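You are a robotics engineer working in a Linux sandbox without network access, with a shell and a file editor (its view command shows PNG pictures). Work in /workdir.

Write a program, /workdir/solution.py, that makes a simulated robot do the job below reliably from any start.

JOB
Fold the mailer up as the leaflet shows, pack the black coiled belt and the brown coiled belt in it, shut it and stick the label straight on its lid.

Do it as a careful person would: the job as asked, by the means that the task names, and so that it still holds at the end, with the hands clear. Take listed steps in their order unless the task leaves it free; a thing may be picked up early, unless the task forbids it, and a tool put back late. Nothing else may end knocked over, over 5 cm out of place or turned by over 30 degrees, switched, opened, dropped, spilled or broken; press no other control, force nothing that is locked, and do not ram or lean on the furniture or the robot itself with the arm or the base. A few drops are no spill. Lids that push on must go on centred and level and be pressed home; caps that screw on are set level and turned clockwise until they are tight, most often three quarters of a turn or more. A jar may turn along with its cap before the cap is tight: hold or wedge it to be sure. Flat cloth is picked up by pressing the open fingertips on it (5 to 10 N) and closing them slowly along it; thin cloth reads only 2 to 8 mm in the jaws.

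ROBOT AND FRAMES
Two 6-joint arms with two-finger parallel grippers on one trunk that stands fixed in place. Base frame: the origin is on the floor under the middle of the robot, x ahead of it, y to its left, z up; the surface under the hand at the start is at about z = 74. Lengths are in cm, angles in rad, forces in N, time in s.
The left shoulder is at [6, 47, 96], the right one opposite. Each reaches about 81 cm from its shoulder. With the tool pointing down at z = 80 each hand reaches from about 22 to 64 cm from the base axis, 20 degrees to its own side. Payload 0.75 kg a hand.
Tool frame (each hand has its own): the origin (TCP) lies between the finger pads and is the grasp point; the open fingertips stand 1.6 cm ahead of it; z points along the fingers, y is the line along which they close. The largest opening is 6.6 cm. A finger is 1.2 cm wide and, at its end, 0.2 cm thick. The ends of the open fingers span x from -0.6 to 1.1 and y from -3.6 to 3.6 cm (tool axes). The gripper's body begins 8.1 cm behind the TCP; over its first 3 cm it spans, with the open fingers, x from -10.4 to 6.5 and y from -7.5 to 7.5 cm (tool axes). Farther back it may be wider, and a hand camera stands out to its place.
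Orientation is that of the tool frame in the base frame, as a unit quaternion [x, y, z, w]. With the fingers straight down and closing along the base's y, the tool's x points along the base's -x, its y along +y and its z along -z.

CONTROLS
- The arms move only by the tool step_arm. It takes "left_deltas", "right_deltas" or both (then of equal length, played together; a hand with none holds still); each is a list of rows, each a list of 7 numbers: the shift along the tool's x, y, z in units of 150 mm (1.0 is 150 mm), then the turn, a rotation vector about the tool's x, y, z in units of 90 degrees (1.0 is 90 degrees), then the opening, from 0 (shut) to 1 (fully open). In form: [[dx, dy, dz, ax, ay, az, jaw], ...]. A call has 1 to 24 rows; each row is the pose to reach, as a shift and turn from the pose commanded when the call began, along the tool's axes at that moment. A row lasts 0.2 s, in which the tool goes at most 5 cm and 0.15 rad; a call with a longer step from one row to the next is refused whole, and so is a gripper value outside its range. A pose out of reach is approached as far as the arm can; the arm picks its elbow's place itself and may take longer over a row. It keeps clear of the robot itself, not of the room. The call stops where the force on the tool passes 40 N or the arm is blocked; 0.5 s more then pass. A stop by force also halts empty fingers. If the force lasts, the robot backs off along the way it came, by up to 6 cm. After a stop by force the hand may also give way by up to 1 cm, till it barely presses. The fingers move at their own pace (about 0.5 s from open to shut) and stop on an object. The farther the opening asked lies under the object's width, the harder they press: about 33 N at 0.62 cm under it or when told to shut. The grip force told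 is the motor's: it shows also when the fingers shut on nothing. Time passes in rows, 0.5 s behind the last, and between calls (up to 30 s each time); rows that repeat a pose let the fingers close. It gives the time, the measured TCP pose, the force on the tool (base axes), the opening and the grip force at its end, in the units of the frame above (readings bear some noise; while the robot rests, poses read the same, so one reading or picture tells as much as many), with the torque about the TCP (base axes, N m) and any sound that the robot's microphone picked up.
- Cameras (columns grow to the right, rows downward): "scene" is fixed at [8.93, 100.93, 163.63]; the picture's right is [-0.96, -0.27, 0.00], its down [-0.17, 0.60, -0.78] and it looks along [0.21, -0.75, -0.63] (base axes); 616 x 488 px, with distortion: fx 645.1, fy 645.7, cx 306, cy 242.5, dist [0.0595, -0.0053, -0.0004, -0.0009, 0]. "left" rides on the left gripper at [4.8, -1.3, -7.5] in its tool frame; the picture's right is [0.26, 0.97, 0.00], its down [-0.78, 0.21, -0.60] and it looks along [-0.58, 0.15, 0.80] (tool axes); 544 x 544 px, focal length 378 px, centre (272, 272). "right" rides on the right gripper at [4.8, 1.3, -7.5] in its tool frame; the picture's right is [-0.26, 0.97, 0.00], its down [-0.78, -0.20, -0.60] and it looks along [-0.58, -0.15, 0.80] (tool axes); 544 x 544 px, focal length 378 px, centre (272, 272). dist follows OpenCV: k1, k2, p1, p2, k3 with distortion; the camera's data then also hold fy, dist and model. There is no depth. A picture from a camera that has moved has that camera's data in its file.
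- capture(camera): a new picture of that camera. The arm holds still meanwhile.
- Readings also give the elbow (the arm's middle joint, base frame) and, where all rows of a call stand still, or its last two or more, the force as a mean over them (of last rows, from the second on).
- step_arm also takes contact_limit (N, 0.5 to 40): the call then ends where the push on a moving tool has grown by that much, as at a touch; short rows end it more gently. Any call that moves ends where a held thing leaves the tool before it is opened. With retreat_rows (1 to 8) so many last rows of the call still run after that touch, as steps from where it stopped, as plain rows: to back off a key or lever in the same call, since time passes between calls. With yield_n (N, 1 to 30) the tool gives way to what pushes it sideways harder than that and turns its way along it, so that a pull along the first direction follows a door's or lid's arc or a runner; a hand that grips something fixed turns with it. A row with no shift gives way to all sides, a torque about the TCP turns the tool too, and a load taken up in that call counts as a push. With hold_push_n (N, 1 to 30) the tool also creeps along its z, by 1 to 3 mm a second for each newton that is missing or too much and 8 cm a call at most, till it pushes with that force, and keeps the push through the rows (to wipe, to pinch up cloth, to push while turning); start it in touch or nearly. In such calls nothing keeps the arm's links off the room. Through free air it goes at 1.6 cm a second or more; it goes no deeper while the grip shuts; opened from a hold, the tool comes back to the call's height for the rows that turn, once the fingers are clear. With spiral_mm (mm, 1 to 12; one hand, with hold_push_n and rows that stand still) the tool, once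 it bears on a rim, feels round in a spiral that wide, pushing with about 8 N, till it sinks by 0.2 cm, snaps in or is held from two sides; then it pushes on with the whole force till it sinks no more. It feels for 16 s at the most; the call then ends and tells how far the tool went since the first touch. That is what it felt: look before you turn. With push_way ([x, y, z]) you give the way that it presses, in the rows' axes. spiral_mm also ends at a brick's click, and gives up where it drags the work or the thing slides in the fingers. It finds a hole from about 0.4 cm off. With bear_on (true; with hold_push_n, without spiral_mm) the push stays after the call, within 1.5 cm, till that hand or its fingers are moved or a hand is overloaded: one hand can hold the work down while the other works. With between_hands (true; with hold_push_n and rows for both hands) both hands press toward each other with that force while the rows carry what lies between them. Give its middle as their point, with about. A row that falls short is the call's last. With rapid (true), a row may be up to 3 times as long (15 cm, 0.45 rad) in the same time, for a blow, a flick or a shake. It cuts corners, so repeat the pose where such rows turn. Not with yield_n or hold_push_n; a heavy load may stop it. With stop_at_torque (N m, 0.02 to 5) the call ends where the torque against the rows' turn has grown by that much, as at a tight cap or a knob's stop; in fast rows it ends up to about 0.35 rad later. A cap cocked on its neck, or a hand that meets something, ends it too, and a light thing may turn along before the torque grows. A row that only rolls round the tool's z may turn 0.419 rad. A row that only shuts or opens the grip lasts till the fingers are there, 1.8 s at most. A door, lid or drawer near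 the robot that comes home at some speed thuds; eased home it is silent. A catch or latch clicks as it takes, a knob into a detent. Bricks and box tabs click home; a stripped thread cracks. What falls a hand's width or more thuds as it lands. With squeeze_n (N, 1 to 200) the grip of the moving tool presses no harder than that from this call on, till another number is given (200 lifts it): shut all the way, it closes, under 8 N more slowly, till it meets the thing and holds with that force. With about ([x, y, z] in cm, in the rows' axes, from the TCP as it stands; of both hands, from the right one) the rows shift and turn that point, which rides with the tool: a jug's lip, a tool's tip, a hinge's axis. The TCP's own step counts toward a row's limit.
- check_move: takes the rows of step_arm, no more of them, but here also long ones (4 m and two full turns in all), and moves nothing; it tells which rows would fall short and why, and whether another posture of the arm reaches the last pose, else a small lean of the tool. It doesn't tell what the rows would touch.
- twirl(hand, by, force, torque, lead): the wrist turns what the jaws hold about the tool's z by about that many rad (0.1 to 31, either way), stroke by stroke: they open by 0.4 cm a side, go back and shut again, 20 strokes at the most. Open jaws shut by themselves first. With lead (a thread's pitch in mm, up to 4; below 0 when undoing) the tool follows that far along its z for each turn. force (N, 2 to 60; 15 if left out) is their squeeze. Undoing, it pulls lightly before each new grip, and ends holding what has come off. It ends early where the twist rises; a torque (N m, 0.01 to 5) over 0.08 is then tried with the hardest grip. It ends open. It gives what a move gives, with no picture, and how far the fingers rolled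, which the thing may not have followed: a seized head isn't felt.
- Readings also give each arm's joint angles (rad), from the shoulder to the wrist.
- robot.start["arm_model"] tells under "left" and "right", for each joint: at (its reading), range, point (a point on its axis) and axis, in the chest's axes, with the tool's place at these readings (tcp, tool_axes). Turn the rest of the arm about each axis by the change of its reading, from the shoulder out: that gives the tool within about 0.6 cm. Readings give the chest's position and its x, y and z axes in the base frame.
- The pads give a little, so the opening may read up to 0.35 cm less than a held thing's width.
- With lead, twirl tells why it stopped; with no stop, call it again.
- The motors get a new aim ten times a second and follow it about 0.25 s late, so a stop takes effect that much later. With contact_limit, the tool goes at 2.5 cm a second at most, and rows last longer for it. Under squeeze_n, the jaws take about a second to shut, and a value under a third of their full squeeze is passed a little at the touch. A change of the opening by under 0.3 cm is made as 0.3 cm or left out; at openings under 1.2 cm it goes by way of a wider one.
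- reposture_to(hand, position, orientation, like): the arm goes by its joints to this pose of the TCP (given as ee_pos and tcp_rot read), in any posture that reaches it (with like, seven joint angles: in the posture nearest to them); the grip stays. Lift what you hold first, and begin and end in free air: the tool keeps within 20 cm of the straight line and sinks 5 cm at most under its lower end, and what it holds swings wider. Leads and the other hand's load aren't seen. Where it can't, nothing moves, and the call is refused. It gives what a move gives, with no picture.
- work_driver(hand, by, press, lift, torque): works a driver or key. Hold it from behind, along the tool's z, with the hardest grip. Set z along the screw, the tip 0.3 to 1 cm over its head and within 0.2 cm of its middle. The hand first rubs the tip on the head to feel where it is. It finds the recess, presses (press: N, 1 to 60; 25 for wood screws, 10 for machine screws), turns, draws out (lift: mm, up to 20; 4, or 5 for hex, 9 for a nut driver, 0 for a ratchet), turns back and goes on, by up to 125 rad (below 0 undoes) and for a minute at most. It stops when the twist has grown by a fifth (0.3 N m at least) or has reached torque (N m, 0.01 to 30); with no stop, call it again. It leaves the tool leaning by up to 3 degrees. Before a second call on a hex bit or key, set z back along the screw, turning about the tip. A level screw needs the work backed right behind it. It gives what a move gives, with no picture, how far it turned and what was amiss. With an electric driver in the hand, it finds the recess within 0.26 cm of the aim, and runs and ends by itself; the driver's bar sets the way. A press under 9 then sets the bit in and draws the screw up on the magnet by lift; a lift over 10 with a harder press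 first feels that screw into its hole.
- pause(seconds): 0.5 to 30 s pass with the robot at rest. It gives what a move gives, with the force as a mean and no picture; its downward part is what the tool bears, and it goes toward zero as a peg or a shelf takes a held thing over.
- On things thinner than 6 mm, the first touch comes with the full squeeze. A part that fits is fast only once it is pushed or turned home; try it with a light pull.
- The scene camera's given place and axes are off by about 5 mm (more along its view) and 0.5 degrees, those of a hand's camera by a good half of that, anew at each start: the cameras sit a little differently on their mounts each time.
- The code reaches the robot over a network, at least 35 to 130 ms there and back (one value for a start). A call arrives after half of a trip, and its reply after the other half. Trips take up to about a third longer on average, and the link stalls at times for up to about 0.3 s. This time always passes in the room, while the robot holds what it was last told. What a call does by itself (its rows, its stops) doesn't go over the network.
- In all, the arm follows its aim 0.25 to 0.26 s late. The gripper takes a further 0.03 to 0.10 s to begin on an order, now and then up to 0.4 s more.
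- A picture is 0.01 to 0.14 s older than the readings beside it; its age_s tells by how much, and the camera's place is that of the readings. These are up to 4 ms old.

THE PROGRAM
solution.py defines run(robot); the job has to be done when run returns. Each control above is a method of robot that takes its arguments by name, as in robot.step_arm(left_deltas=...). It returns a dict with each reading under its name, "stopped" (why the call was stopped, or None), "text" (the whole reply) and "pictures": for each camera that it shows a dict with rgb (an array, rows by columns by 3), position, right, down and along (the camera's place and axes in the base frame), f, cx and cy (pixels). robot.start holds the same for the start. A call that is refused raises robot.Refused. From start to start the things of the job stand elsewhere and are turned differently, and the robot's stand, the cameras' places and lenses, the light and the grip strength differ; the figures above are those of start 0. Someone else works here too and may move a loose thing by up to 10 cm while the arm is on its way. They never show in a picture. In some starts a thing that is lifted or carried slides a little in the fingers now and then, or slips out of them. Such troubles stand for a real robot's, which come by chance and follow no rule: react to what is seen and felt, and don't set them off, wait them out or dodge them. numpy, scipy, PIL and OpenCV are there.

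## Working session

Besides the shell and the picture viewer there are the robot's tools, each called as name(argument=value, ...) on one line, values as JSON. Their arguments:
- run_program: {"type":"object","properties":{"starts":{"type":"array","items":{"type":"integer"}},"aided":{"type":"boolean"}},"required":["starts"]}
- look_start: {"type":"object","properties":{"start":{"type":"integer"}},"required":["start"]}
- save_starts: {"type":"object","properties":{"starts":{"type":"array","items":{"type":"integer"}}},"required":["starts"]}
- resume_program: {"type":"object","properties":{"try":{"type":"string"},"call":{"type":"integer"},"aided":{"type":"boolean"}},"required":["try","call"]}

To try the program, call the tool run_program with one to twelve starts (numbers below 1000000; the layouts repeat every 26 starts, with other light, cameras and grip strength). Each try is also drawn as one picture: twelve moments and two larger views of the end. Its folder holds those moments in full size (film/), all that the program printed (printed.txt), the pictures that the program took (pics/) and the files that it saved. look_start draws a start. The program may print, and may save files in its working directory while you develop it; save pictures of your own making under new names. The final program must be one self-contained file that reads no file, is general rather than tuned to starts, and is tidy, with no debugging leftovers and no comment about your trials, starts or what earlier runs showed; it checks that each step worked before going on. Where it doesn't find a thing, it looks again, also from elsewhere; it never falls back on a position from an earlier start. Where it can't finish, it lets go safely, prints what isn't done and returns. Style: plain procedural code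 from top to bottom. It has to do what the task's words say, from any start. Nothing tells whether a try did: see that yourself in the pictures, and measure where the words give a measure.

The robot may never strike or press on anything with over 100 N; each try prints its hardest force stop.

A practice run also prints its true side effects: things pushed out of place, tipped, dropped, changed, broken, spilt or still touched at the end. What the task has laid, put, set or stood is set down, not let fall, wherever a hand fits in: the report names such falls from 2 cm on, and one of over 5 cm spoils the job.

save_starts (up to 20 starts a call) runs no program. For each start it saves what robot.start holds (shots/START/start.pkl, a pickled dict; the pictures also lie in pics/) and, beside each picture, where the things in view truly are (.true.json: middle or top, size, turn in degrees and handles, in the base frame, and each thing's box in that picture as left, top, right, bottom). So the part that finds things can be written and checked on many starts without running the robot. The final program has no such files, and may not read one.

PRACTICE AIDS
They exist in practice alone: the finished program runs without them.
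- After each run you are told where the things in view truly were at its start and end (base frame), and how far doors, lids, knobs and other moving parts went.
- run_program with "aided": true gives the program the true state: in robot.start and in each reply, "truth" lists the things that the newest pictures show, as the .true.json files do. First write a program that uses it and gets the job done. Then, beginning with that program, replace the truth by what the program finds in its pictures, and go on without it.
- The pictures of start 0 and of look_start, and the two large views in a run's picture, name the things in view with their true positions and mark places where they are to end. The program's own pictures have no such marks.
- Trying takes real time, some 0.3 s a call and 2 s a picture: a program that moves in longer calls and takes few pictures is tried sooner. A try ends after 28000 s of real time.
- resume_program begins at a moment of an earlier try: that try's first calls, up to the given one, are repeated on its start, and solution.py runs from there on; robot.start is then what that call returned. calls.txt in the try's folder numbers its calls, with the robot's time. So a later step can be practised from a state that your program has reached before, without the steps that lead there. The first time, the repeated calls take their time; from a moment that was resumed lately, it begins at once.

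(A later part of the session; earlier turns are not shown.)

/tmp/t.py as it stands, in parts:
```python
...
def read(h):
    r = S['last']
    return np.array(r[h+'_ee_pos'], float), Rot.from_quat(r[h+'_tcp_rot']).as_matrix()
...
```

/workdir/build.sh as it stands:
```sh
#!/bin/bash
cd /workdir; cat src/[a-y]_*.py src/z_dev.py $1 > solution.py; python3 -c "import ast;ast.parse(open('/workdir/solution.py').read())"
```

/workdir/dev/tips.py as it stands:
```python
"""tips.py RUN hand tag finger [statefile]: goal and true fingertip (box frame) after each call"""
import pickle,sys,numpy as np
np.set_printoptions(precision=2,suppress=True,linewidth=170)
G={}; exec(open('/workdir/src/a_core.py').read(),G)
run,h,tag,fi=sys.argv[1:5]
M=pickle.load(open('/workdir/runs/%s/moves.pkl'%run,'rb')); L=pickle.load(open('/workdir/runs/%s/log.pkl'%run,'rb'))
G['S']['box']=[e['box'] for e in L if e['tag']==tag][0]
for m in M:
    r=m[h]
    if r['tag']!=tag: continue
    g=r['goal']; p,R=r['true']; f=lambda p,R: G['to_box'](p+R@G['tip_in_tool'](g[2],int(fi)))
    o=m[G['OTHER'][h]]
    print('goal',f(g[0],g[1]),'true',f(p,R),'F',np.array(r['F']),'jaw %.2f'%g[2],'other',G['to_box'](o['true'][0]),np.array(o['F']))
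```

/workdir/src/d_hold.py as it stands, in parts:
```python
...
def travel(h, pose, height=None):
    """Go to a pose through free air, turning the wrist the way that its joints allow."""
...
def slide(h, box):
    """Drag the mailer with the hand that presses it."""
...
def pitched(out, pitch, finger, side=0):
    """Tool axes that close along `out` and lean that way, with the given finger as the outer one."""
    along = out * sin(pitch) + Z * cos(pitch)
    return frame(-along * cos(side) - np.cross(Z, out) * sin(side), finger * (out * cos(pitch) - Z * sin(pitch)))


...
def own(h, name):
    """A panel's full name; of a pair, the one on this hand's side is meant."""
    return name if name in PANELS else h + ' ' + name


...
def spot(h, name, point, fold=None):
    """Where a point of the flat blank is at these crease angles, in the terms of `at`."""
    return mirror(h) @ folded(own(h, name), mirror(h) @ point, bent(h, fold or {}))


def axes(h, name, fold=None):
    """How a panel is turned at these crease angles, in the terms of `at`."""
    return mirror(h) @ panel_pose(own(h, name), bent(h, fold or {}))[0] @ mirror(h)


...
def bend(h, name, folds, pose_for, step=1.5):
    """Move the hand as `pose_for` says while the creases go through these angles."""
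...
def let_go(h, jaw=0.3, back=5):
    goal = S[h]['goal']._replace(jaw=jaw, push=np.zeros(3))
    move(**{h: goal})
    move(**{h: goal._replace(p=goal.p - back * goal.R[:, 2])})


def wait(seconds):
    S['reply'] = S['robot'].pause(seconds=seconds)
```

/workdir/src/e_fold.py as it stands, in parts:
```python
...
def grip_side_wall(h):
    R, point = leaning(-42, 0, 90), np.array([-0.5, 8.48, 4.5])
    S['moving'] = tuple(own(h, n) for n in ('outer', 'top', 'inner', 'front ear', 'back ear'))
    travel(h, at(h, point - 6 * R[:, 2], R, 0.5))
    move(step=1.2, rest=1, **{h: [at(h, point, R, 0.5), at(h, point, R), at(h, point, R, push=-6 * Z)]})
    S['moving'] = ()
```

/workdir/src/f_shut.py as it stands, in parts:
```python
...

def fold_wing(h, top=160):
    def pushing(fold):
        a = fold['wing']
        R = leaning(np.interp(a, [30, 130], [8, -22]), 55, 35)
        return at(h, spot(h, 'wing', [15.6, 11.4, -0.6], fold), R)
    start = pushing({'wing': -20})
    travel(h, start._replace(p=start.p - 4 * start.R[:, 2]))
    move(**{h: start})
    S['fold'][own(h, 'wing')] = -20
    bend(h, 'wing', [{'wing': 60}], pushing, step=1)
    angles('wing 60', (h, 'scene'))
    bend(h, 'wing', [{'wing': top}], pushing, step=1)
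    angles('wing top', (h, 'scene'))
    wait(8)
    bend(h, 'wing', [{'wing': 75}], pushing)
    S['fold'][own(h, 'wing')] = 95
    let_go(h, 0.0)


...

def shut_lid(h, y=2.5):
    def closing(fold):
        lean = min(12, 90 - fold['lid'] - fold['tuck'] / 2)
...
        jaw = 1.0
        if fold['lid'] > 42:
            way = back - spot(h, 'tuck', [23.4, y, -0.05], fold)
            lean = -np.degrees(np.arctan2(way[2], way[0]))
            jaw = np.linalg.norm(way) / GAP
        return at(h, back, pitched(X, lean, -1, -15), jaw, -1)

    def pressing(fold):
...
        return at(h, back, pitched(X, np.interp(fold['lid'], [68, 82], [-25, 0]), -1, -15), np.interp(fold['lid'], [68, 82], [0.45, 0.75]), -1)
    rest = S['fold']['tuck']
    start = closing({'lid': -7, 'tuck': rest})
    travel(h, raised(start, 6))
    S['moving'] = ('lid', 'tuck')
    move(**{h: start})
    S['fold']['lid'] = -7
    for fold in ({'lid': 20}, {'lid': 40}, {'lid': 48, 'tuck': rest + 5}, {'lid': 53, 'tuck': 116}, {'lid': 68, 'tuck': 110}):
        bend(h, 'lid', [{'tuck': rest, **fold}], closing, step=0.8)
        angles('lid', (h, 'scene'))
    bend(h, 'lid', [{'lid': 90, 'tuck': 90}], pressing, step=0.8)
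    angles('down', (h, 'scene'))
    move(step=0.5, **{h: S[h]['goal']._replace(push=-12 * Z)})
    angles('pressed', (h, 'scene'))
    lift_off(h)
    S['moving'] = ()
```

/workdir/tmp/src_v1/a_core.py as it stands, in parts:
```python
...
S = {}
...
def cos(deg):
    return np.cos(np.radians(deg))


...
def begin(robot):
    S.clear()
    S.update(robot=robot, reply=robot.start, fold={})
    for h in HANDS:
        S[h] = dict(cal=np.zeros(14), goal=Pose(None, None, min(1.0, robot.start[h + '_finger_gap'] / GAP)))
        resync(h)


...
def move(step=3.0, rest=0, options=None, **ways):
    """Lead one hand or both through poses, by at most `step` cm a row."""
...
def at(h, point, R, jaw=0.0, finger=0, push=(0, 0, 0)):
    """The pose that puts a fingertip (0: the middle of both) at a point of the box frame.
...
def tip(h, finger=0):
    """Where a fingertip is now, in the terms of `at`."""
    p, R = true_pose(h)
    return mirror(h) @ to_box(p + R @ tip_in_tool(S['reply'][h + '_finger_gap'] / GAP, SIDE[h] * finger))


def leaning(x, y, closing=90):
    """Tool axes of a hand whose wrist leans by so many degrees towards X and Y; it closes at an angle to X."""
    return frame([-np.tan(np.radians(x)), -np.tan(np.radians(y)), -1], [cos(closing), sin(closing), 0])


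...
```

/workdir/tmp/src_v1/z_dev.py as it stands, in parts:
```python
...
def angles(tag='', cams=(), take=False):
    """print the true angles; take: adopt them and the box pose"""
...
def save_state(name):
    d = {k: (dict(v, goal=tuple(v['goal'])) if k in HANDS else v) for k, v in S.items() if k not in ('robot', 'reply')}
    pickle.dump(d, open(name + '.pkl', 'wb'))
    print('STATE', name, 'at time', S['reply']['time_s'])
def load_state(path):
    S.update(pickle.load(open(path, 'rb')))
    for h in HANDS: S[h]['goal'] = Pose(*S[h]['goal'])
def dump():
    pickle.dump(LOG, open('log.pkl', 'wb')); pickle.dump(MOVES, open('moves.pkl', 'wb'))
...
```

View /workdir/tmp/s.png

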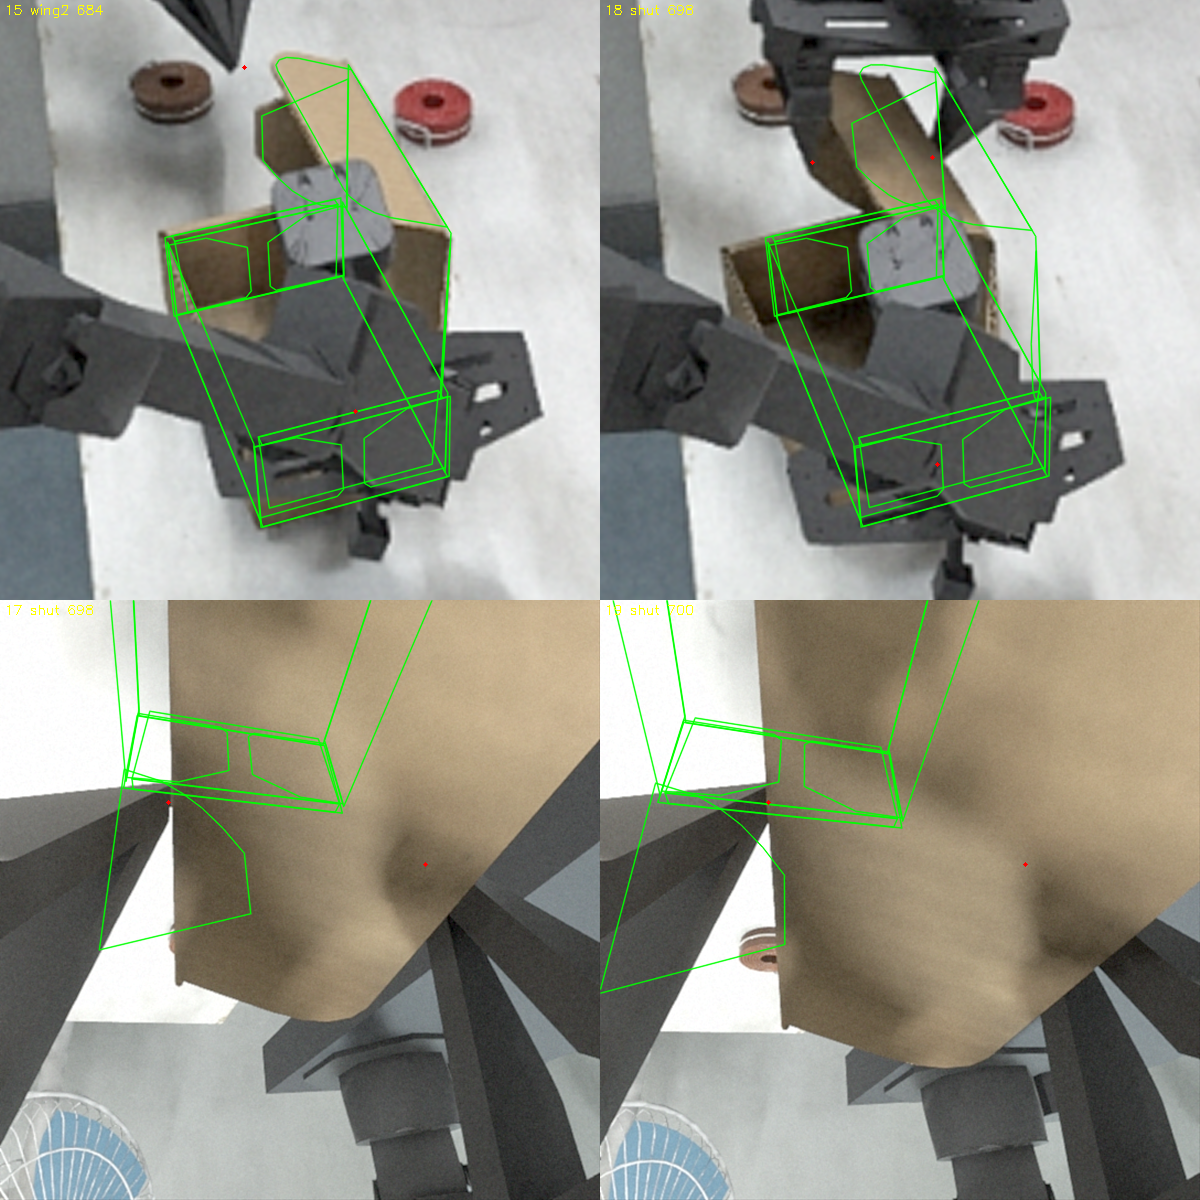

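```bash
cd /workdir && python3 - <<'EOF'
s=open('src/f_shut.py').read()
a=s.index('def fold_wing'); b=s.index('def shut_lid')
s=s[:a]+'''def fold_wing(h, top=165):
    def pushing(fold):
        a = fold['wing']
        R = leaning(np.interp(a, [30, 130], [5, -22]), 55, 35)
        point = spot(h, 'wing', [15.6, np.interp(a, [40, 100], [11.8, 11.4]), np.interp(a, [0, 40, 130], [-0.6, 0, -0.5])],
                     {**fold, 'lid': 6 * cos(a) * np.clip(a / 30, 0, 1)})
        return at(h, point, R, push=np.interp(a, [0, 30], [0, 3]) * axes(h, 'wing', fold)[:, 2])
    start = pushing({'wing': -20})
    travel(h, start._replace(p=start.p - 4 * start.R[:, 2]))
    move(**{h: start})
    S['fold'][own(h, 'wing')] = -20
    bend(h, 'wing', [{'wing': 60}], pushing, step=1)
    angles('wing 60', (h, 'scene'))
    bend(h, 'wing', [{'wing': top}], pushing, step=1)
    angles('wing top', (h, 'scene'))
    wait(8)
    bend(h, 'wing', [{'wing': 70}], pushing)
    S['fold'][own(h, 'wing')] = 95
    let_go(h, 0.0)


def steady_box(h):
    R = leaning(-10, 38, 0)
    y = 8.48 - 0.48 * cos(38)
    travel(h, at(h, [0, y, 9], R))
    move(step=0.5, **{h: [at(h, [0, y, 6.9], R), at(h, [0, y, 6.5], R, push=-20 * Z)]})
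    print('steady', tip(h))


'''+s[b:]
s=s.replace("pitched(X, lean, -1, -15), jaw, -1)","pitched(X, lean, 1, -22), jaw, 1)")
s=s.replace("[-25, 0]), -1, -15), np.interp(fold['lid'], [68, 82], [0.45, 0.75]), -1)","[-25, 0]), 1, -22), np.interp(fold['lid'], [68, 82], [0.45, 0.75]), 1)").replace("y=2.5","y=3.5")
open('src/f_shut.py','w').write(s)
s=open('src/e_fold.py').read()
s=s.replace("at(h, point, R, push=-6 * Z)]","at(h, point, R, push=-20 * Z)]")
open('src/e_fold.py','w').write(s)
EOF
cat > dev/e16.py <<'EOF'
def run(robot):
    begin(robot)
    load_state('/workdir/runs/063_start20/s1.pkl'); h='right'
    move(left=S['left']['goal']._replace(push=-20*Z))
    S['tag']='wing'; fold_wing(h); angles('wing',('scene',h),take=True); save_state('s2')
    S['tag']='swap'; move(right=at(h,[-6,24,16],leaning(-10,30,35))); slide('left',np.array([36,6,0.1])); angles('slid',('scene',),take=True); let_go('left',0.5,7); travel('left',at('left',[-4,24,16],leaning(0,30,35))); grip_side_wall('right')
    S['tag']='wing2'; fold_wing('left'); angles('wing',('scene','left'),take=True); let_go('right',0.5,7); save_state('s3')
    S['tag']='shut'; travel('left',at('left',[2,18,24],leaning(10,20,0))); travel('right',at('right',[-4,16,14],leaning(-10,38,0))); angles('free',('scene','left','right'),take=True); steady_box('right'); shut_lid('left'); angles('shut',('scene','left'),take=True); wait(20); angles('later',('scene','left'),take=True); save_state('s4')
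    dump()
EOF
./build.sh dev/e16.py && python3 dev/dry.py runs/063_start20/s1.pkl | grep -v "left left"; grep -n " 622.4" runs/063_start20/calls.txt
```

```text
  !! BOX wing right lid 0.1 tool point [-0.71 -1.58 -2.45] tcp [ 3.86 -5.46 11.91] {'front': 89, 'back': 90, 'lid': 1, 'lfe': 90, 'lbe': 90, 'rfe': 89, 'rbe': 89, 'rw': 165, 'ro': 90, 'rt': 95, 'ri': 84, 'tuck': 67, 'lw': 1, 'lo': 90, 'lt': 82, 'li': 99}
  !! BOX swap left front 0.2 tool point [ 1.87 -1.65 -1.95] tcp [-2.42  8.54  5.93]
  !! BOX wing2 right right top 0.1 tool point [ 1.87  0.   -1.95] tcp [-1.37 -8.48  5.93] {'front': 89, 'back': 90, 'lid': 1, 'lfe': 90, 'lbe': 90, 'rfe': 89, 'rbe': 89, 'rw': 95, 'ro': 90, 'rt': 95, 'ri': 84, 'tuck': 67, 'lw': -7, 'lo': 90, 'lt': 82, 'li': 99}
  !! BOX wing2 left lid 0.1 tool point [-0.71  1.58 -2.45] tcp [ 3.86  5.46 11.91] {'front': 89, 'back': 90, 'lid': 1, 'lfe': 90, 'lbe': 90, 'rfe': 89, 'rbe': 89, 'rw': 95, 'ro': 90, 'rt': 95, 'ri': 84, 'tuck': 67, 'lw': 165, 'lo': 90, 'lt': 82, 'li': 99}
  !! SLACK shut left -0.26 [39.85  8.68 96.16] [-0.87  1.07  0.21  0.07  2.29  0.67]
  !! HANDS shut left 0.1 at tool point [ -9.32  -2.2  -11.1 ]
dry: calls 38 pics 0 time 115
341:341 622.4 s step_arm
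```

```bash
cd /workdir && python3 -c "
import pickle
d=pickle.load(open('shots/20/start.pkl','rb'))
print([j['range'] for j in d['arm_model']['left']['joints']] if 'joints' in d['arm_model']['left'] else d['arm_model']['left'])"; for f in 1 -1; do for pose in "33,9,0.1" "33,9,-0.25" "33,9,0.4"; do for side in -15 -28; do sed -i -E "s/pitched\(X, lean, -?1, -[0-9]+\), jaw, -?1\)/pitched(X, lean, $f, $side), jaw, $f)/; s/\[-25, 0\]\), -?1, -[0-9]+\), (np.interp\(fold\['lid'\], \[68, 82\], \[0.45, 0.75\]\)), -?1\)/[-25, 0]), $f, $side), \1, $f)/" src/f_shut.py; sed -i -E "s/np.array\(\[[-0-9.,]+\]\)/np.array([$pose])/" dev/e16.py; ./build.sh dev/e16.py; echo "== $f $pose $side"; python3 dev/dry.py runs/063_start20/s1.pkl | grep -v "left left\|BOX wing\|BOX swap\|^dry" | cut -c1-110; done; done; done
```

```text
{'at': [0.64682, 0.15708, 0.0, 1.46311, -0.00052, 1.53781, 0.64368], 'range': [[-3.05433, 3.05433], [-1.81514, 1.22173], [0.0, 0.0], [0.03491, 3.10669], [-3.05433, 3.05433], [-1.8326, 2.19911], [-3.05433, 3.05433]], 'point': [[6.0, 47.0, -4.8], [6.0, 47.0, 0.0], [6.0, 47.0, 0.0], [14.44, 40.63, 28.7], [30.38, 28.59, 27.71], [38.35, 22.57, 27.22], [38.22, 22.67, 16.74]], 'axis': [[0.0, 0.0, -1.0], [0.6027, 0.798, 0.0], [0.0, 0.0, 0.0], [0.6027, 0.798, 0.0], [-0.797, 0.602, 0.0494], [0.6027, 0.798, 0.0005], [0.0128, -0.0103, 0.9999]], 'slides': [False, False, False, False, False, False, False], 'tcp': [38.1, 22.77, 7.24], 'tool_axes': [[-0.9999, 0.0023, 0.012], [0.0025, 0.9999, 0.0103], [-0.012, 0.0103, -0.9999]]}
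== 1 33,9,0.1 -15
  !! BODY swap left 15.9
  !! HANDS shut left 0.1 at tool point [-10.16  -2.2  -11.1 ]
  !! BODY shut left 16.3
== 1 33,9,0.1 -28
  !! BODY swap left 15.9
  !! SLACK shut left -0.08 [36.82 11.64 96.06] [-0.9   0.87  0.61  0.12  2.18  0.66]
  !! BOX shut left tuck 0.5 tool point [-1.4   3.29 -1.44] tcp [ 2.87  2.45 16.14] {'front': 89, 'back': 90, '
  !! HANDS shut left 0.1 at tool point [ -5.12  -2.2  -12.7 ]
== 1 33,9,-0.25 -15
  !! BODY swap right 14.9
  !! BODY wing2 right 14.8
  !! SLACK shut right -0.01 [28.37 -2.26 86.15] [ 1.11  0.34  1.98 -0.06  0.14 -0.1 ]
  !! HANDS shut left 0.1 at tool point [-10.16  -2.2  -11.1 ]
  !! BODY shut left 16.5
== 1 33,9,-0.25 -28
  !! BODY swap right 14.9
  !! BODY wing2 right 14.8
  !! SLACK shut right -0.01 [28.37 -2.26 86.15] [ 1.11  0.34  1.98 -0.06  0.14 -0.1 ]
  !! SLACK shut left -0.03 [36.78  9.96 96.06] [-0.97  0.89  0.59  0.28  2.13  1.  ]
  !! BOX shut left tuck 0.5 tool point [-1.4   3.29 -1.44] tcp [ 2.87  2.45 16.14] {'front': 89, 'back': 90, '
  !! HANDS shut left 0.1 at tool point [ -5.12  -2.2  -12.7 ]
== 1 33,9,0.4 -15
  !! BODY swap left 13.8
  !! SLACK wing2 left -0.45 [33.02 16.18 86.  ] [-0.83  0.19  2.51 -3.05  0.54  2.9 ]
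  !! HANDS shut left 0.1 at tool point [-10.16  -2.2  -11.1 ]
== 1 33,9,0.4 -28
  !! BODY swap left 13.8
  !! SLACK wing2 left -0.45 [33.02 16.18 86.  ] [-0.83  0.19  2.51 -3.05  0.54  2.9 ]
  !! SLACK shut left -0.03 [36.16 12.61 96.06] [-0.84  0.81  0.73 -0.03  2.13  0.37]
  !! BOX shut left tuck 0.5 tool point [-1.4   3.29 -1.44] tcp [ 2.87  2.45 16.14] {'front': 89, 'back': 90, '
  !! HANDS shut left 0.1 at tool point [ -5.12  -2.2  -12.7 ]
== -1 33,9,0.1 -15
  !! BODY swap left 15.9
  !! HANDS shut left 0.7 at tool point [ 6.5   0.43 -9.5 ]
  !! SLACK shut left -0.19 [30.22 11.86 86.23] [-1.18  0.48  1.66  0.5   1.21  3.14]
  !! BODY shut left 16.4
== -1 33,9,0.1 -28
  !! BODY swap left 15.9
  !! SLACK shut left -0.06 [36.82 12.19 96.35] [-0.89  0.84  0.66  0.12  2.16 -2.47]
  !! HANDS shut left 0.3 at tool point [ 6.5  3.  -9.5]
== -1 33,9,-0.25 -15
  !! BODY swap right 14.9
  !! BODY wing2 right 14.8
  !! SLACK shut right -0.01 [28.37 -2.26 86.15] [ 1.11  0.34  1.98 -0.06  0.14 -0.1 ]
  !! HANDS shut left 0.7 at tool point [ 6.5   0.43 -9.5 ]
  !! SLACK shut left -0.19 [30.58 12.52 85.85] [-1.23  0.37  1.92  0.8   0.93  3.14]
== -1 33,9,-0.25 -28
  !! BODY swap right 14.9
  !! BODY wing2 right 14.8
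  !! SLACK shut right -0.01 [28.37 -2.26 86.15] [ 1.11  0.34  1.98 -0.06  0.14 -0.1 ]
  !! SLACK shut left -0.02 [36.98 10.47 96.35] [-0.97  0.86  0.62  0.28  2.12 -2.14]
  !! HANDS shut left 0.3 at tool point [ 6.5  3.  -9.5]
  !! BODY shut left 16.5
== -1 33,9,0.4 -15
  !! BODY swap left 13.8
  !! SLACK wing2 left -0.45 [33.02 16.18 86.  ] [-0.83  0.19  2.51 -3.05  0.54  2.9 ]
  !! HANDS shut left 0.7 at tool point [ 6.5   0.43 -9.5 ]
  !! SLACK shut left -0.03 [30.31 11.07 87.38] [-0.99  0.55  1.42  0.03  1.43 -2.98]
== -1 33,9,0.4 -28
  !! BODY swap left 13.8
  !! SLACK wing2 left -0.45 [33.02 16.18 86.  ] [-0.83  0.19  2.51 -3.05  0.54  2.9 ]
  !! SLACK shut left -0.01 [36.   13.13 96.35] [-0.84  0.78  0.78 -0.03  2.11 -2.77]
  !! HANDS shut left 0.3 at tool point [ 6.5  3.  -9.5]
```

```bash
cd /workdir && f=1; side=-15; sed -i -E "s/pitched\(X, lean, -?1, -[0-9]+\), jaw, -?1\)/pitched(X, lean, $f, $side), jaw, $f)/; s/\[-25, 0\]\), -?1, -[0-9]+\), (np.interp\(fold\['lid'\], \[68, 82\], \[0.45, 0.75\]\)), -?1\)/[-25, 0]), $f, $side), \1, $f)/; s/lean = min\(12, 90/lean = min(0, 90/" src/f_shut.py; sed -i -E "s/np.array\(\[[-0-9.,]+\]\)/np.array([37,7,0.0])/; s/leaning\(-10,38,0\)/leaning(0,38,180)/; s/\[2,18,24\],leaning\(10,20,0\)/[0,18,22],leaning(0,20,0)/" dev/e16.py; for R in "0, 38, 180" "8, 38, 180" "0, 38, 130"; do sed -i -E "s/R = leaning\([-0-9]+, 38, [0-9]+\)/R = leaning($R)/" src/f_shut.py; ./build.sh dev/e16.py; echo "== $R"; python3 dev/dry.py runs/063_start20/s1.pkl | grep -v "left left\|BOX wing\|BOX swap\|^dry" | cut -c1-110; done
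```

```text
== 0, 38, 180
  !! HANDS shut left 0.5 at tool point [-11.     1.32  -9.5 ]
== 8, 38, 180
  !! HANDS shut left 0.3 at tool point [-11.     0.44  -9.5 ]
== 0, 38, 130
  !! HANDS shut left 0.5 at tool point [-10.16   0.44  -9.5 ]
```

```bash
cd /workdir && sed -i "s/, 1, -15)/, 1, 18)/g" src/f_shut.py; sed -i -E "s/R = leaning\([-0-9]+, 38, [0-9]+\)/R = leaning(-10, 38, 0)/" src/f_shut.py; sed -i "s/leaning(0,38,180)/leaning(-10,38,0)/" dev/e16.py; ./build.sh dev/e16.py; python3 dev/dry.py runs/063_start20/s1.pkl | grep -v "left left\|BOX wing\|BOX swap" | cut -c1-110; sed -i "s/, 1, 18)/, -1, 18)/g; s/jaw, 1)/jaw, -1)/; s/0.75\]), 1)/0.75]), -1)/" src/f_shut.py;  ./build.sh dev/e16.py; python3 dev/dry.py runs/063_start20/s1.pkl | grep -v "left left\|BOX wing\|BOX swap" | cut -c1-110
```

```text
dry: calls 38 pics 0 time 115
  !! SLACK shut left -0.12 [34.33 11.05 85.8 ] [-1.01  0.27  2.07  0.81  0.34  3.07]
dry: calls 39 pics 0 time 120
```

```bash
cd /workdir && sed -i "s/, -1, 18)/, 1, 18)/g; s/jaw, -1)/jaw, 1)/; s/0.75\]), -1)/0.75]), 1)/" src/f_shut.py;  ./build.sh dev/e16.py; python3 dev/dry.py runs/063_start20/s1.pkl | grep -v "left left\|BOX wing\|BOX swap" | cut -c1-110
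```

```text
dry: calls 38 pics 0 time 115
```

resume_program(try="063_start20", call=343, aided=true)

```text
start 20: the program ran to its end; ended at 748 s after 75 calls; force stops 0; side effects: pk box right side is still touched; picture: runs/064_start20/film.png
truly, at the start (base frame, cm): mailer middle [33.8, 1.6, 74.1], turned -84.0 degrees; coiled belt middle [61.7, 25.5, 74.9], turned -159.0 degrees; mailer inside top [34.2, 1.7, 74.3], turned -84.0 degrees; coiled belt middle [31.9, 36.9, 74.9], turned 130.0 degrees; label middle [37.5, -29.2, 81.5], turned -101.0 degrees; mailer left inner wall middle [32.0, 19.8, 74.1], turned to -0.0 degrees (shut 90.0, open 0.0); mailer left wall top middle [32.3, 16.6, 74.1], turned to -0.0 degrees (shut 90.0, open 0.0); mailer left back ear middle [40.7, 13.1, 74.1], turned to 0.0 degrees (shut 90.0, open 0.0); mailer left outer wall middle [32.6, 13.4, 74.1], turned to -0.0 degrees (shut 90.0, open 0.0); coiled belt middle [48.4, 30.8, 74.9], turned -130.0 degrees; mailer left lid wing middle [48.8, 13.0, 74.1], turned to 0.0 degrees (shut 90.0, open 0.0); mailer right front ear middle [26.9, -9.9, 74.1], turned to -0.0 degrees (shut 90.0, open 0.0); mailer left front ear middle [24.8, 11.5, 74.1], turned to -0.0 degrees (shut 90.0, open 0.0); mailer right outer wall middle [35.0, -10.1, 74.1], turned to -0.0 degrees (shut 90.0, open 0.0); mailer right wall top middle [35.3, -13.4, 74.1], turned to -0.0 degrees (shut 90.0, open 0.0); mailer front wall middle [25.8, 0.8, 74.1], turned to 0.0 degrees (shut 90.0, open 0.0)
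truly, at the end (base frame, cm): mailer middle [36.5, 8.0, 74.1], turned -84.0 degrees; coiled belt middle [61.7, 25.5, 74.9], turned -159.0 degrees; coiled belt middle [31.9, 36.9, 74.9], turned 130.0 degrees; label middle [37.5, -29.2, 81.5], turned -101.0 degrees; mailer right wall top middle [37.4, -0.5, 80.0], turned to 93.7 degrees (shut 90.0, open 0.0); mailer right lid wing middle [37.2, 0.6, 78.2], turned to 98.7 degrees (shut 90.0, open 0.0); mailer right outer wall middle [37.4, -0.8, 77.1], turned to 89.5 degrees (shut 90.0, open 0.0); mailer right inner wall middle [37.3, -0.1, 77.1], turned to 85.6 degrees (shut 90.0, open 0.0); mailer lid middle [36.5, 8.0, 80.3], turned to 86.1 degrees (shut 90.0, open 0.0); mailer tuck flap middle [31.6, 7.5, 77.9], turned to 93.3 degrees (shut 90.0, open 0.0); mailer front wall middle [31.3, 7.4, 77.1], turned to 89.3 degrees (shut 90.0, open 0.0); mailer back wall middle [41.6, 8.5, 77.1], turned to 91.0 degrees (shut 90.0, open 0.0); label feeder middle [41.7, -30.0, 77.7], turned -101.0 degrees; coiled belt middle [48.4, 30.8, 74.9], turned -130.0 degrees; mailer leaflet middle [81.8, 2.3, 87.3], turned -89.0 degrees
truly, parts that move: mailer left inner wall turns from 90 (shut) to 0 (open) degrees: -0 at the start, -0 to 98.7 on the way, 97.8 at the end; mailer left wall top turns from 90 (shut) to 0 (open) degrees: -0 at the start, -0 to 82.5 on the way, 81.4 at the end; mailer left back ear turns from 90 (shut) to 0 (open) degrees: 0 at the start, 0 to 89.8 on the way, 89.4 at the end; mailer left outer wall turns from 90 (shut) to 0 (open) degrees: -0 at the start, -0 to 90.3 on the way, 89.6 at the end; mailer left lid wing turns from 90 (shut) to 0 (open) degrees: 0 at the start, 0 to 161.6 on the way,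 94.8 at the end; mailer right front ear turns from 90 (shut) to 0 (open) degrees: -0 at the start, -0 to 90 on the way, 90 at the end; mailer left front ear turns from 90 (shut) to 0 (open) degrees: -0 at the start, -0 to 89.8 on the way, 89.4 at the end; mailer right outer wall turns from 90 (shut) to 0 (open) degrees: -0 at the start, -0 to 90.4 on the way, 89.5 at the end
wing 60 t=632 (-0.1 0.0 0.2 y0 t0) front=89 back=91 lfe=90 lbe=90 lw=1 lo=90 lt=82 li=98 rw=59 ro=90 rt=95 ri=84
wing top t=635 (-0.1 0.1 0.2 y0 t0) front=89 back=89 lid=-4 tuck=67 lfe=90 lbe=90 lw=1 lo=90 lt=82 li=98 rw=166 ro=90 rt=95 ri=84
wing t=648 (-0.1 0.1 0.2 y0 t0) front=89 back=89 lid=-1 tuck=67 lfe=90 lbe=90 lw=1 lo=90 lt=82 li=98 rw=99 ro=90 rt=95
STATE s2 at time 647.9
slid t=652 (-0.2 -0.1 0.2 y0 t0) front=90 back=89 lid=-1 tuck=67 lfe=90 lbe=90 lw=1 lo=90 lt=82 li=98 rw=99 rt=95
wing 60 t=672 (-0.0 -0.2 0.3 y1 t1) front=90 back=91 lid=4 lfe=89 lbe=90 lw=54 lo=90 lt=81 li=98 rfe=90 rbe=90 rw=99 ro=90 rt=95 ri=86
wing top t=676 (0.1 -0.2 0.2 y0 t1) lid=-4 tuck=66 lbe=89 lw=162 lt=81 rfe=90 rbe=90 rw=99 ro=90 rt=94 ri=86
wing t=688 (0.2 -0.2 0.2 y0 t0) front=90 back=89 lid=-1 lw=95 lt=81 rfe=89 rbe=89 rw=99 ro=90 rt=95 ri=86
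STATE s3 at time 691.5
free t=699 (0.0 0.0 0.1 y0 t0) front=90 lid=-1 tuck=66 lw=95 lo=90 lt=81 rfe=89 rbe=89 rw=99 ro=90 rt=94 ri=86
steady [-0.24  8.29  6.44]
lid t=709 (0.0 0.0 0.1 y0 t0) front=90 back=91 lid=12 tuck=66 lw=95 lt=81 li=98 rfe=90 rw=99 ro=90 rt=94 ri=86
lid t=711 (0.0 0.0 0.1 y0 t0) front=90 back=91 lid=31 tuck=66 lw=95 lt=81 li=98 rfe=90 rw=99 ro=90 rt=94 ri=86
lid t=713 (-0.1 -0.0 0.1 y1 t0) front=90 back=91 lid=18 tuck=82 lw=95 lt=81 li=98 rw=99 ro=90 rt=94
lid t=717 (-0.1 -0.0 0.1 y1 t0) front=90 back=91 lid=30 tuck=104 lw=95 li=98 rw=99 ro=90 rt=94 ri=86
lid t=719 (-0.1 -0.0 0.1 y1 t0) front=90 back=91 lid=46 tuck=104 lw=95 li=98 rw=99 ro=90 rt=94 ri=86
  ** shut t=724 stopped in row 14 (left hand) : the held thing left the tool; the commanded pose is now the measured one
down t=724 (-1.0 0.1 0.1 y6 t0) front=89 back=91 lid=86 tuck=94 lfe=89 lw=95 lo=90 lt=81 li=98 rw=99 ro=90 rt=94 ri=86
  ** shut t=725 stopped in row 1 (left hand) : the held thing left the tool; the commanded pose is now the measured one
pressed t=725 (-1.0 0.1 0.1 y6 t0) front=89 lid=86 tuck=93 lfe=89 lw=95 lo=90 lt=81 li=98 rw=99 ro=90 rt=94
shut t=727 (-1.0 0.2 0.1 y6 t0) front=89 back=91 lid=86 tuck=93 lfe=89 lw=95 lt=81 li=98 rw=99 ro=90 rt=94 ri=86
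later t=748 (0.0 0.0 0.1 y0 t0) front=89 back=91 lid=86 tuck=93 li=98 rw=99 ro=90 rt=94 ri=86
STATE s4 at time 747.8
```

```bash
cd /workdir && python3 dev/over.py 064_start20 && python3 dev/tips.py 064_start20 left shut 1 | cut -c1-150 | tail -12; cat src/f_shut.py | sed -n 38,80p
```

```text
0:r/wing/632 1:s/wing/632 2:r/wing/635 3:s/wing/635 4:s/wing/648 5:r/wing/648 6:s/swap/652 7:l/wing2/672 8:s/wing2/672 9:l/wing2/676 10:s/wing2/676 11:s/wing2/688 12:l/wing2/688 13:s/shut/699 14:l/shut/699 15:r/shut/699 16:l/shut/709 17:s/shut/709 18:l/shut/711 19:s/shut/711 20:l/shut/713 21:s/shut/713 22:l/shut/717 23:s/shut/717 24:l/shut/719 25:s/shut/719 26:l/shut/724 27:s/shut/724 28:l/shut/725 29:s/shut/725 30:s/shut/727 31:l/shut/727 32:s/shut/748 33:l/shut/748
goal [-0. 18. 22.] true [ 0.2  17.89 22.13] F [ 1.4  0.5 -0.8] jaw 0.00 other [-0.44 -9.11 10.67] [-3.9 -4.3  1.9]
goal [-0. 18. 22.] true [ 0.19 17.9  22.18] F [ 1.4  0.1 -2. ] jaw 0.00 other [-0.45 -9.05  7.92] [-1.1 -4.6 25.6]
goal [ 6.55  3.5  20.09] true [ 6.36  3.64 19.97] F [-4.8  3.8 -1.5] jaw 1.00 other [-0.45 -9.05  7.92] [-1.3 -4.  24.2]
goal [ 6.55  3.5  14.09] true [ 6.57  3.69 14.19] F [1.3 0.3 2. ] jaw 1.00 other [-0.45 -9.05  7.92] [-1.5 -3.6 24.8]
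goal [ 2.76  3.5  13.8 ] true [ 3.24  3.73 13.92] F [ 7.  -6.3 -0.4] jaw 1.00 other [-0.45 -9.05  7.92] [-0.7 -3.9 24.6]
goal [ 0.26  3.5  12.49] true [ 1.05  3.76 12.72] F [ 6.8 -3.6  1.6] jaw 1.00 other [-0.45 -9.05  7.93] [-1.1 -4.3 25.2]
goal [-0.59  3.5  11.73] true [ 1.27  3.73 13.63] F [ 8.8 -4.1  8.7] jaw 0.55 other [-0.44 -9.03  7.92] [ 0.1 -3.4 23.1]
goal [-1.06  3.5  11.2 ] true [-0.16  3.67 12.23] F [-2.   4.8 13.6] jaw 0.40 other [-0.43 -9.04  7.91] [-0.3 -2.3 22.9]
goal [-2.18  3.5   9.39] true [-1.19  3.57 10.67] F [-3.   4.4 14.8] jaw 0.42 other [-0.42 -9.05  7.91] [-0.8 -2.4 22.9]
goal [-2.89  3.5   6.37] true [-2.17  3.54  6.7 ] F [-1.1 -0.1  1.5] jaw 0.75 other [-0.46 -8.99  7.9 ] [-1.7 -1.6  3.5]
goal [-2.17  3.54  6.7 ] true [-2.19  3.56  6.66] F [ 0.9 -0.2  2.4] jaw 0.75 other [-0.45 -8.99  7.91] [-1.5 -0.9  0.9]
goal [-2.19  3.56 15.66] true [-2.1   3.38 15.68] F [ 0.3 -0.7 -2.7] jaw 0.75 other [-0.45 -8.99  7.92] [ 0.6  0.  -0.2]

def steady_box(h):
    R = leaning(-10, 38, 0)
    y = 8.48 - 0.48 * cos(38)
    travel(h, at(h, [0, y, 9], R))
    move(step=0.5, **{h: [at(h, [0, y, 6.9], R), at(h, [0, y, 6.5], R, push=-20 * Z)]})
    print('steady', tip(h))


def shut_lid(h, y=3.5):
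    def closing(fold):
        lean = min(0, 90 - fold['lid'] - fold['tuck'] / 2)
        back = spot(h, 'lid', [19.2, y, -0.05], fold)
        jaw = 1.0
        if fold['lid'] > 42:
            way = back - spot(h, 'tuck', [23.4, y, -0.05], fold)
            lean = -np.degrees(np.arctan2(way[2], way[0]))
            jaw = np.linalg.norm(way) / GAP
        return at(h, back, pitched(X, lean, 1, 18), jaw, 1)

    def pressing(fold):
        back = spot(h, 'lid', [19.2, y, -0.05], fold)
        return at(h, back, pitched(X, np.interp(fold['lid'], [68, 82], [-25, 0]), 1, 18), np.interp(fold['lid'], [68, 82], [0.45, 0.75]), 1)
    rest = S['fold']['tuck']
    start = closing({'lid': -7, 'tuck': rest})
    travel(h, raised(start, 6))
    S['moving'] = ('lid', 'tuck')
    move(**{h: start})
    S['fold']['lid'] = -7
    for fold in ({'lid': 20}, {'lid': 40}, {'lid': 48, 'tuck': rest + 5}, {'lid': 53, 'tuck': 116}, {'lid': 68, 'tuck': 110}):
        bend(h, 'lid', [{'tuck': rest, **fold}], closing, step=0.8)
        angles('lid', (h, 'scene'))
    bend(h, 'lid', [{'lid': 90, 'tuck': 90}], pressing, step=0.8)
    angles('down', (h, 'scene'))
    move(step=0.5, **{h: S[h]['goal']._replace(push=-12 * Z)})
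    angles('pressed', (h, 'scene'))
    lift_off(h)
    S['moving'] = ()
```

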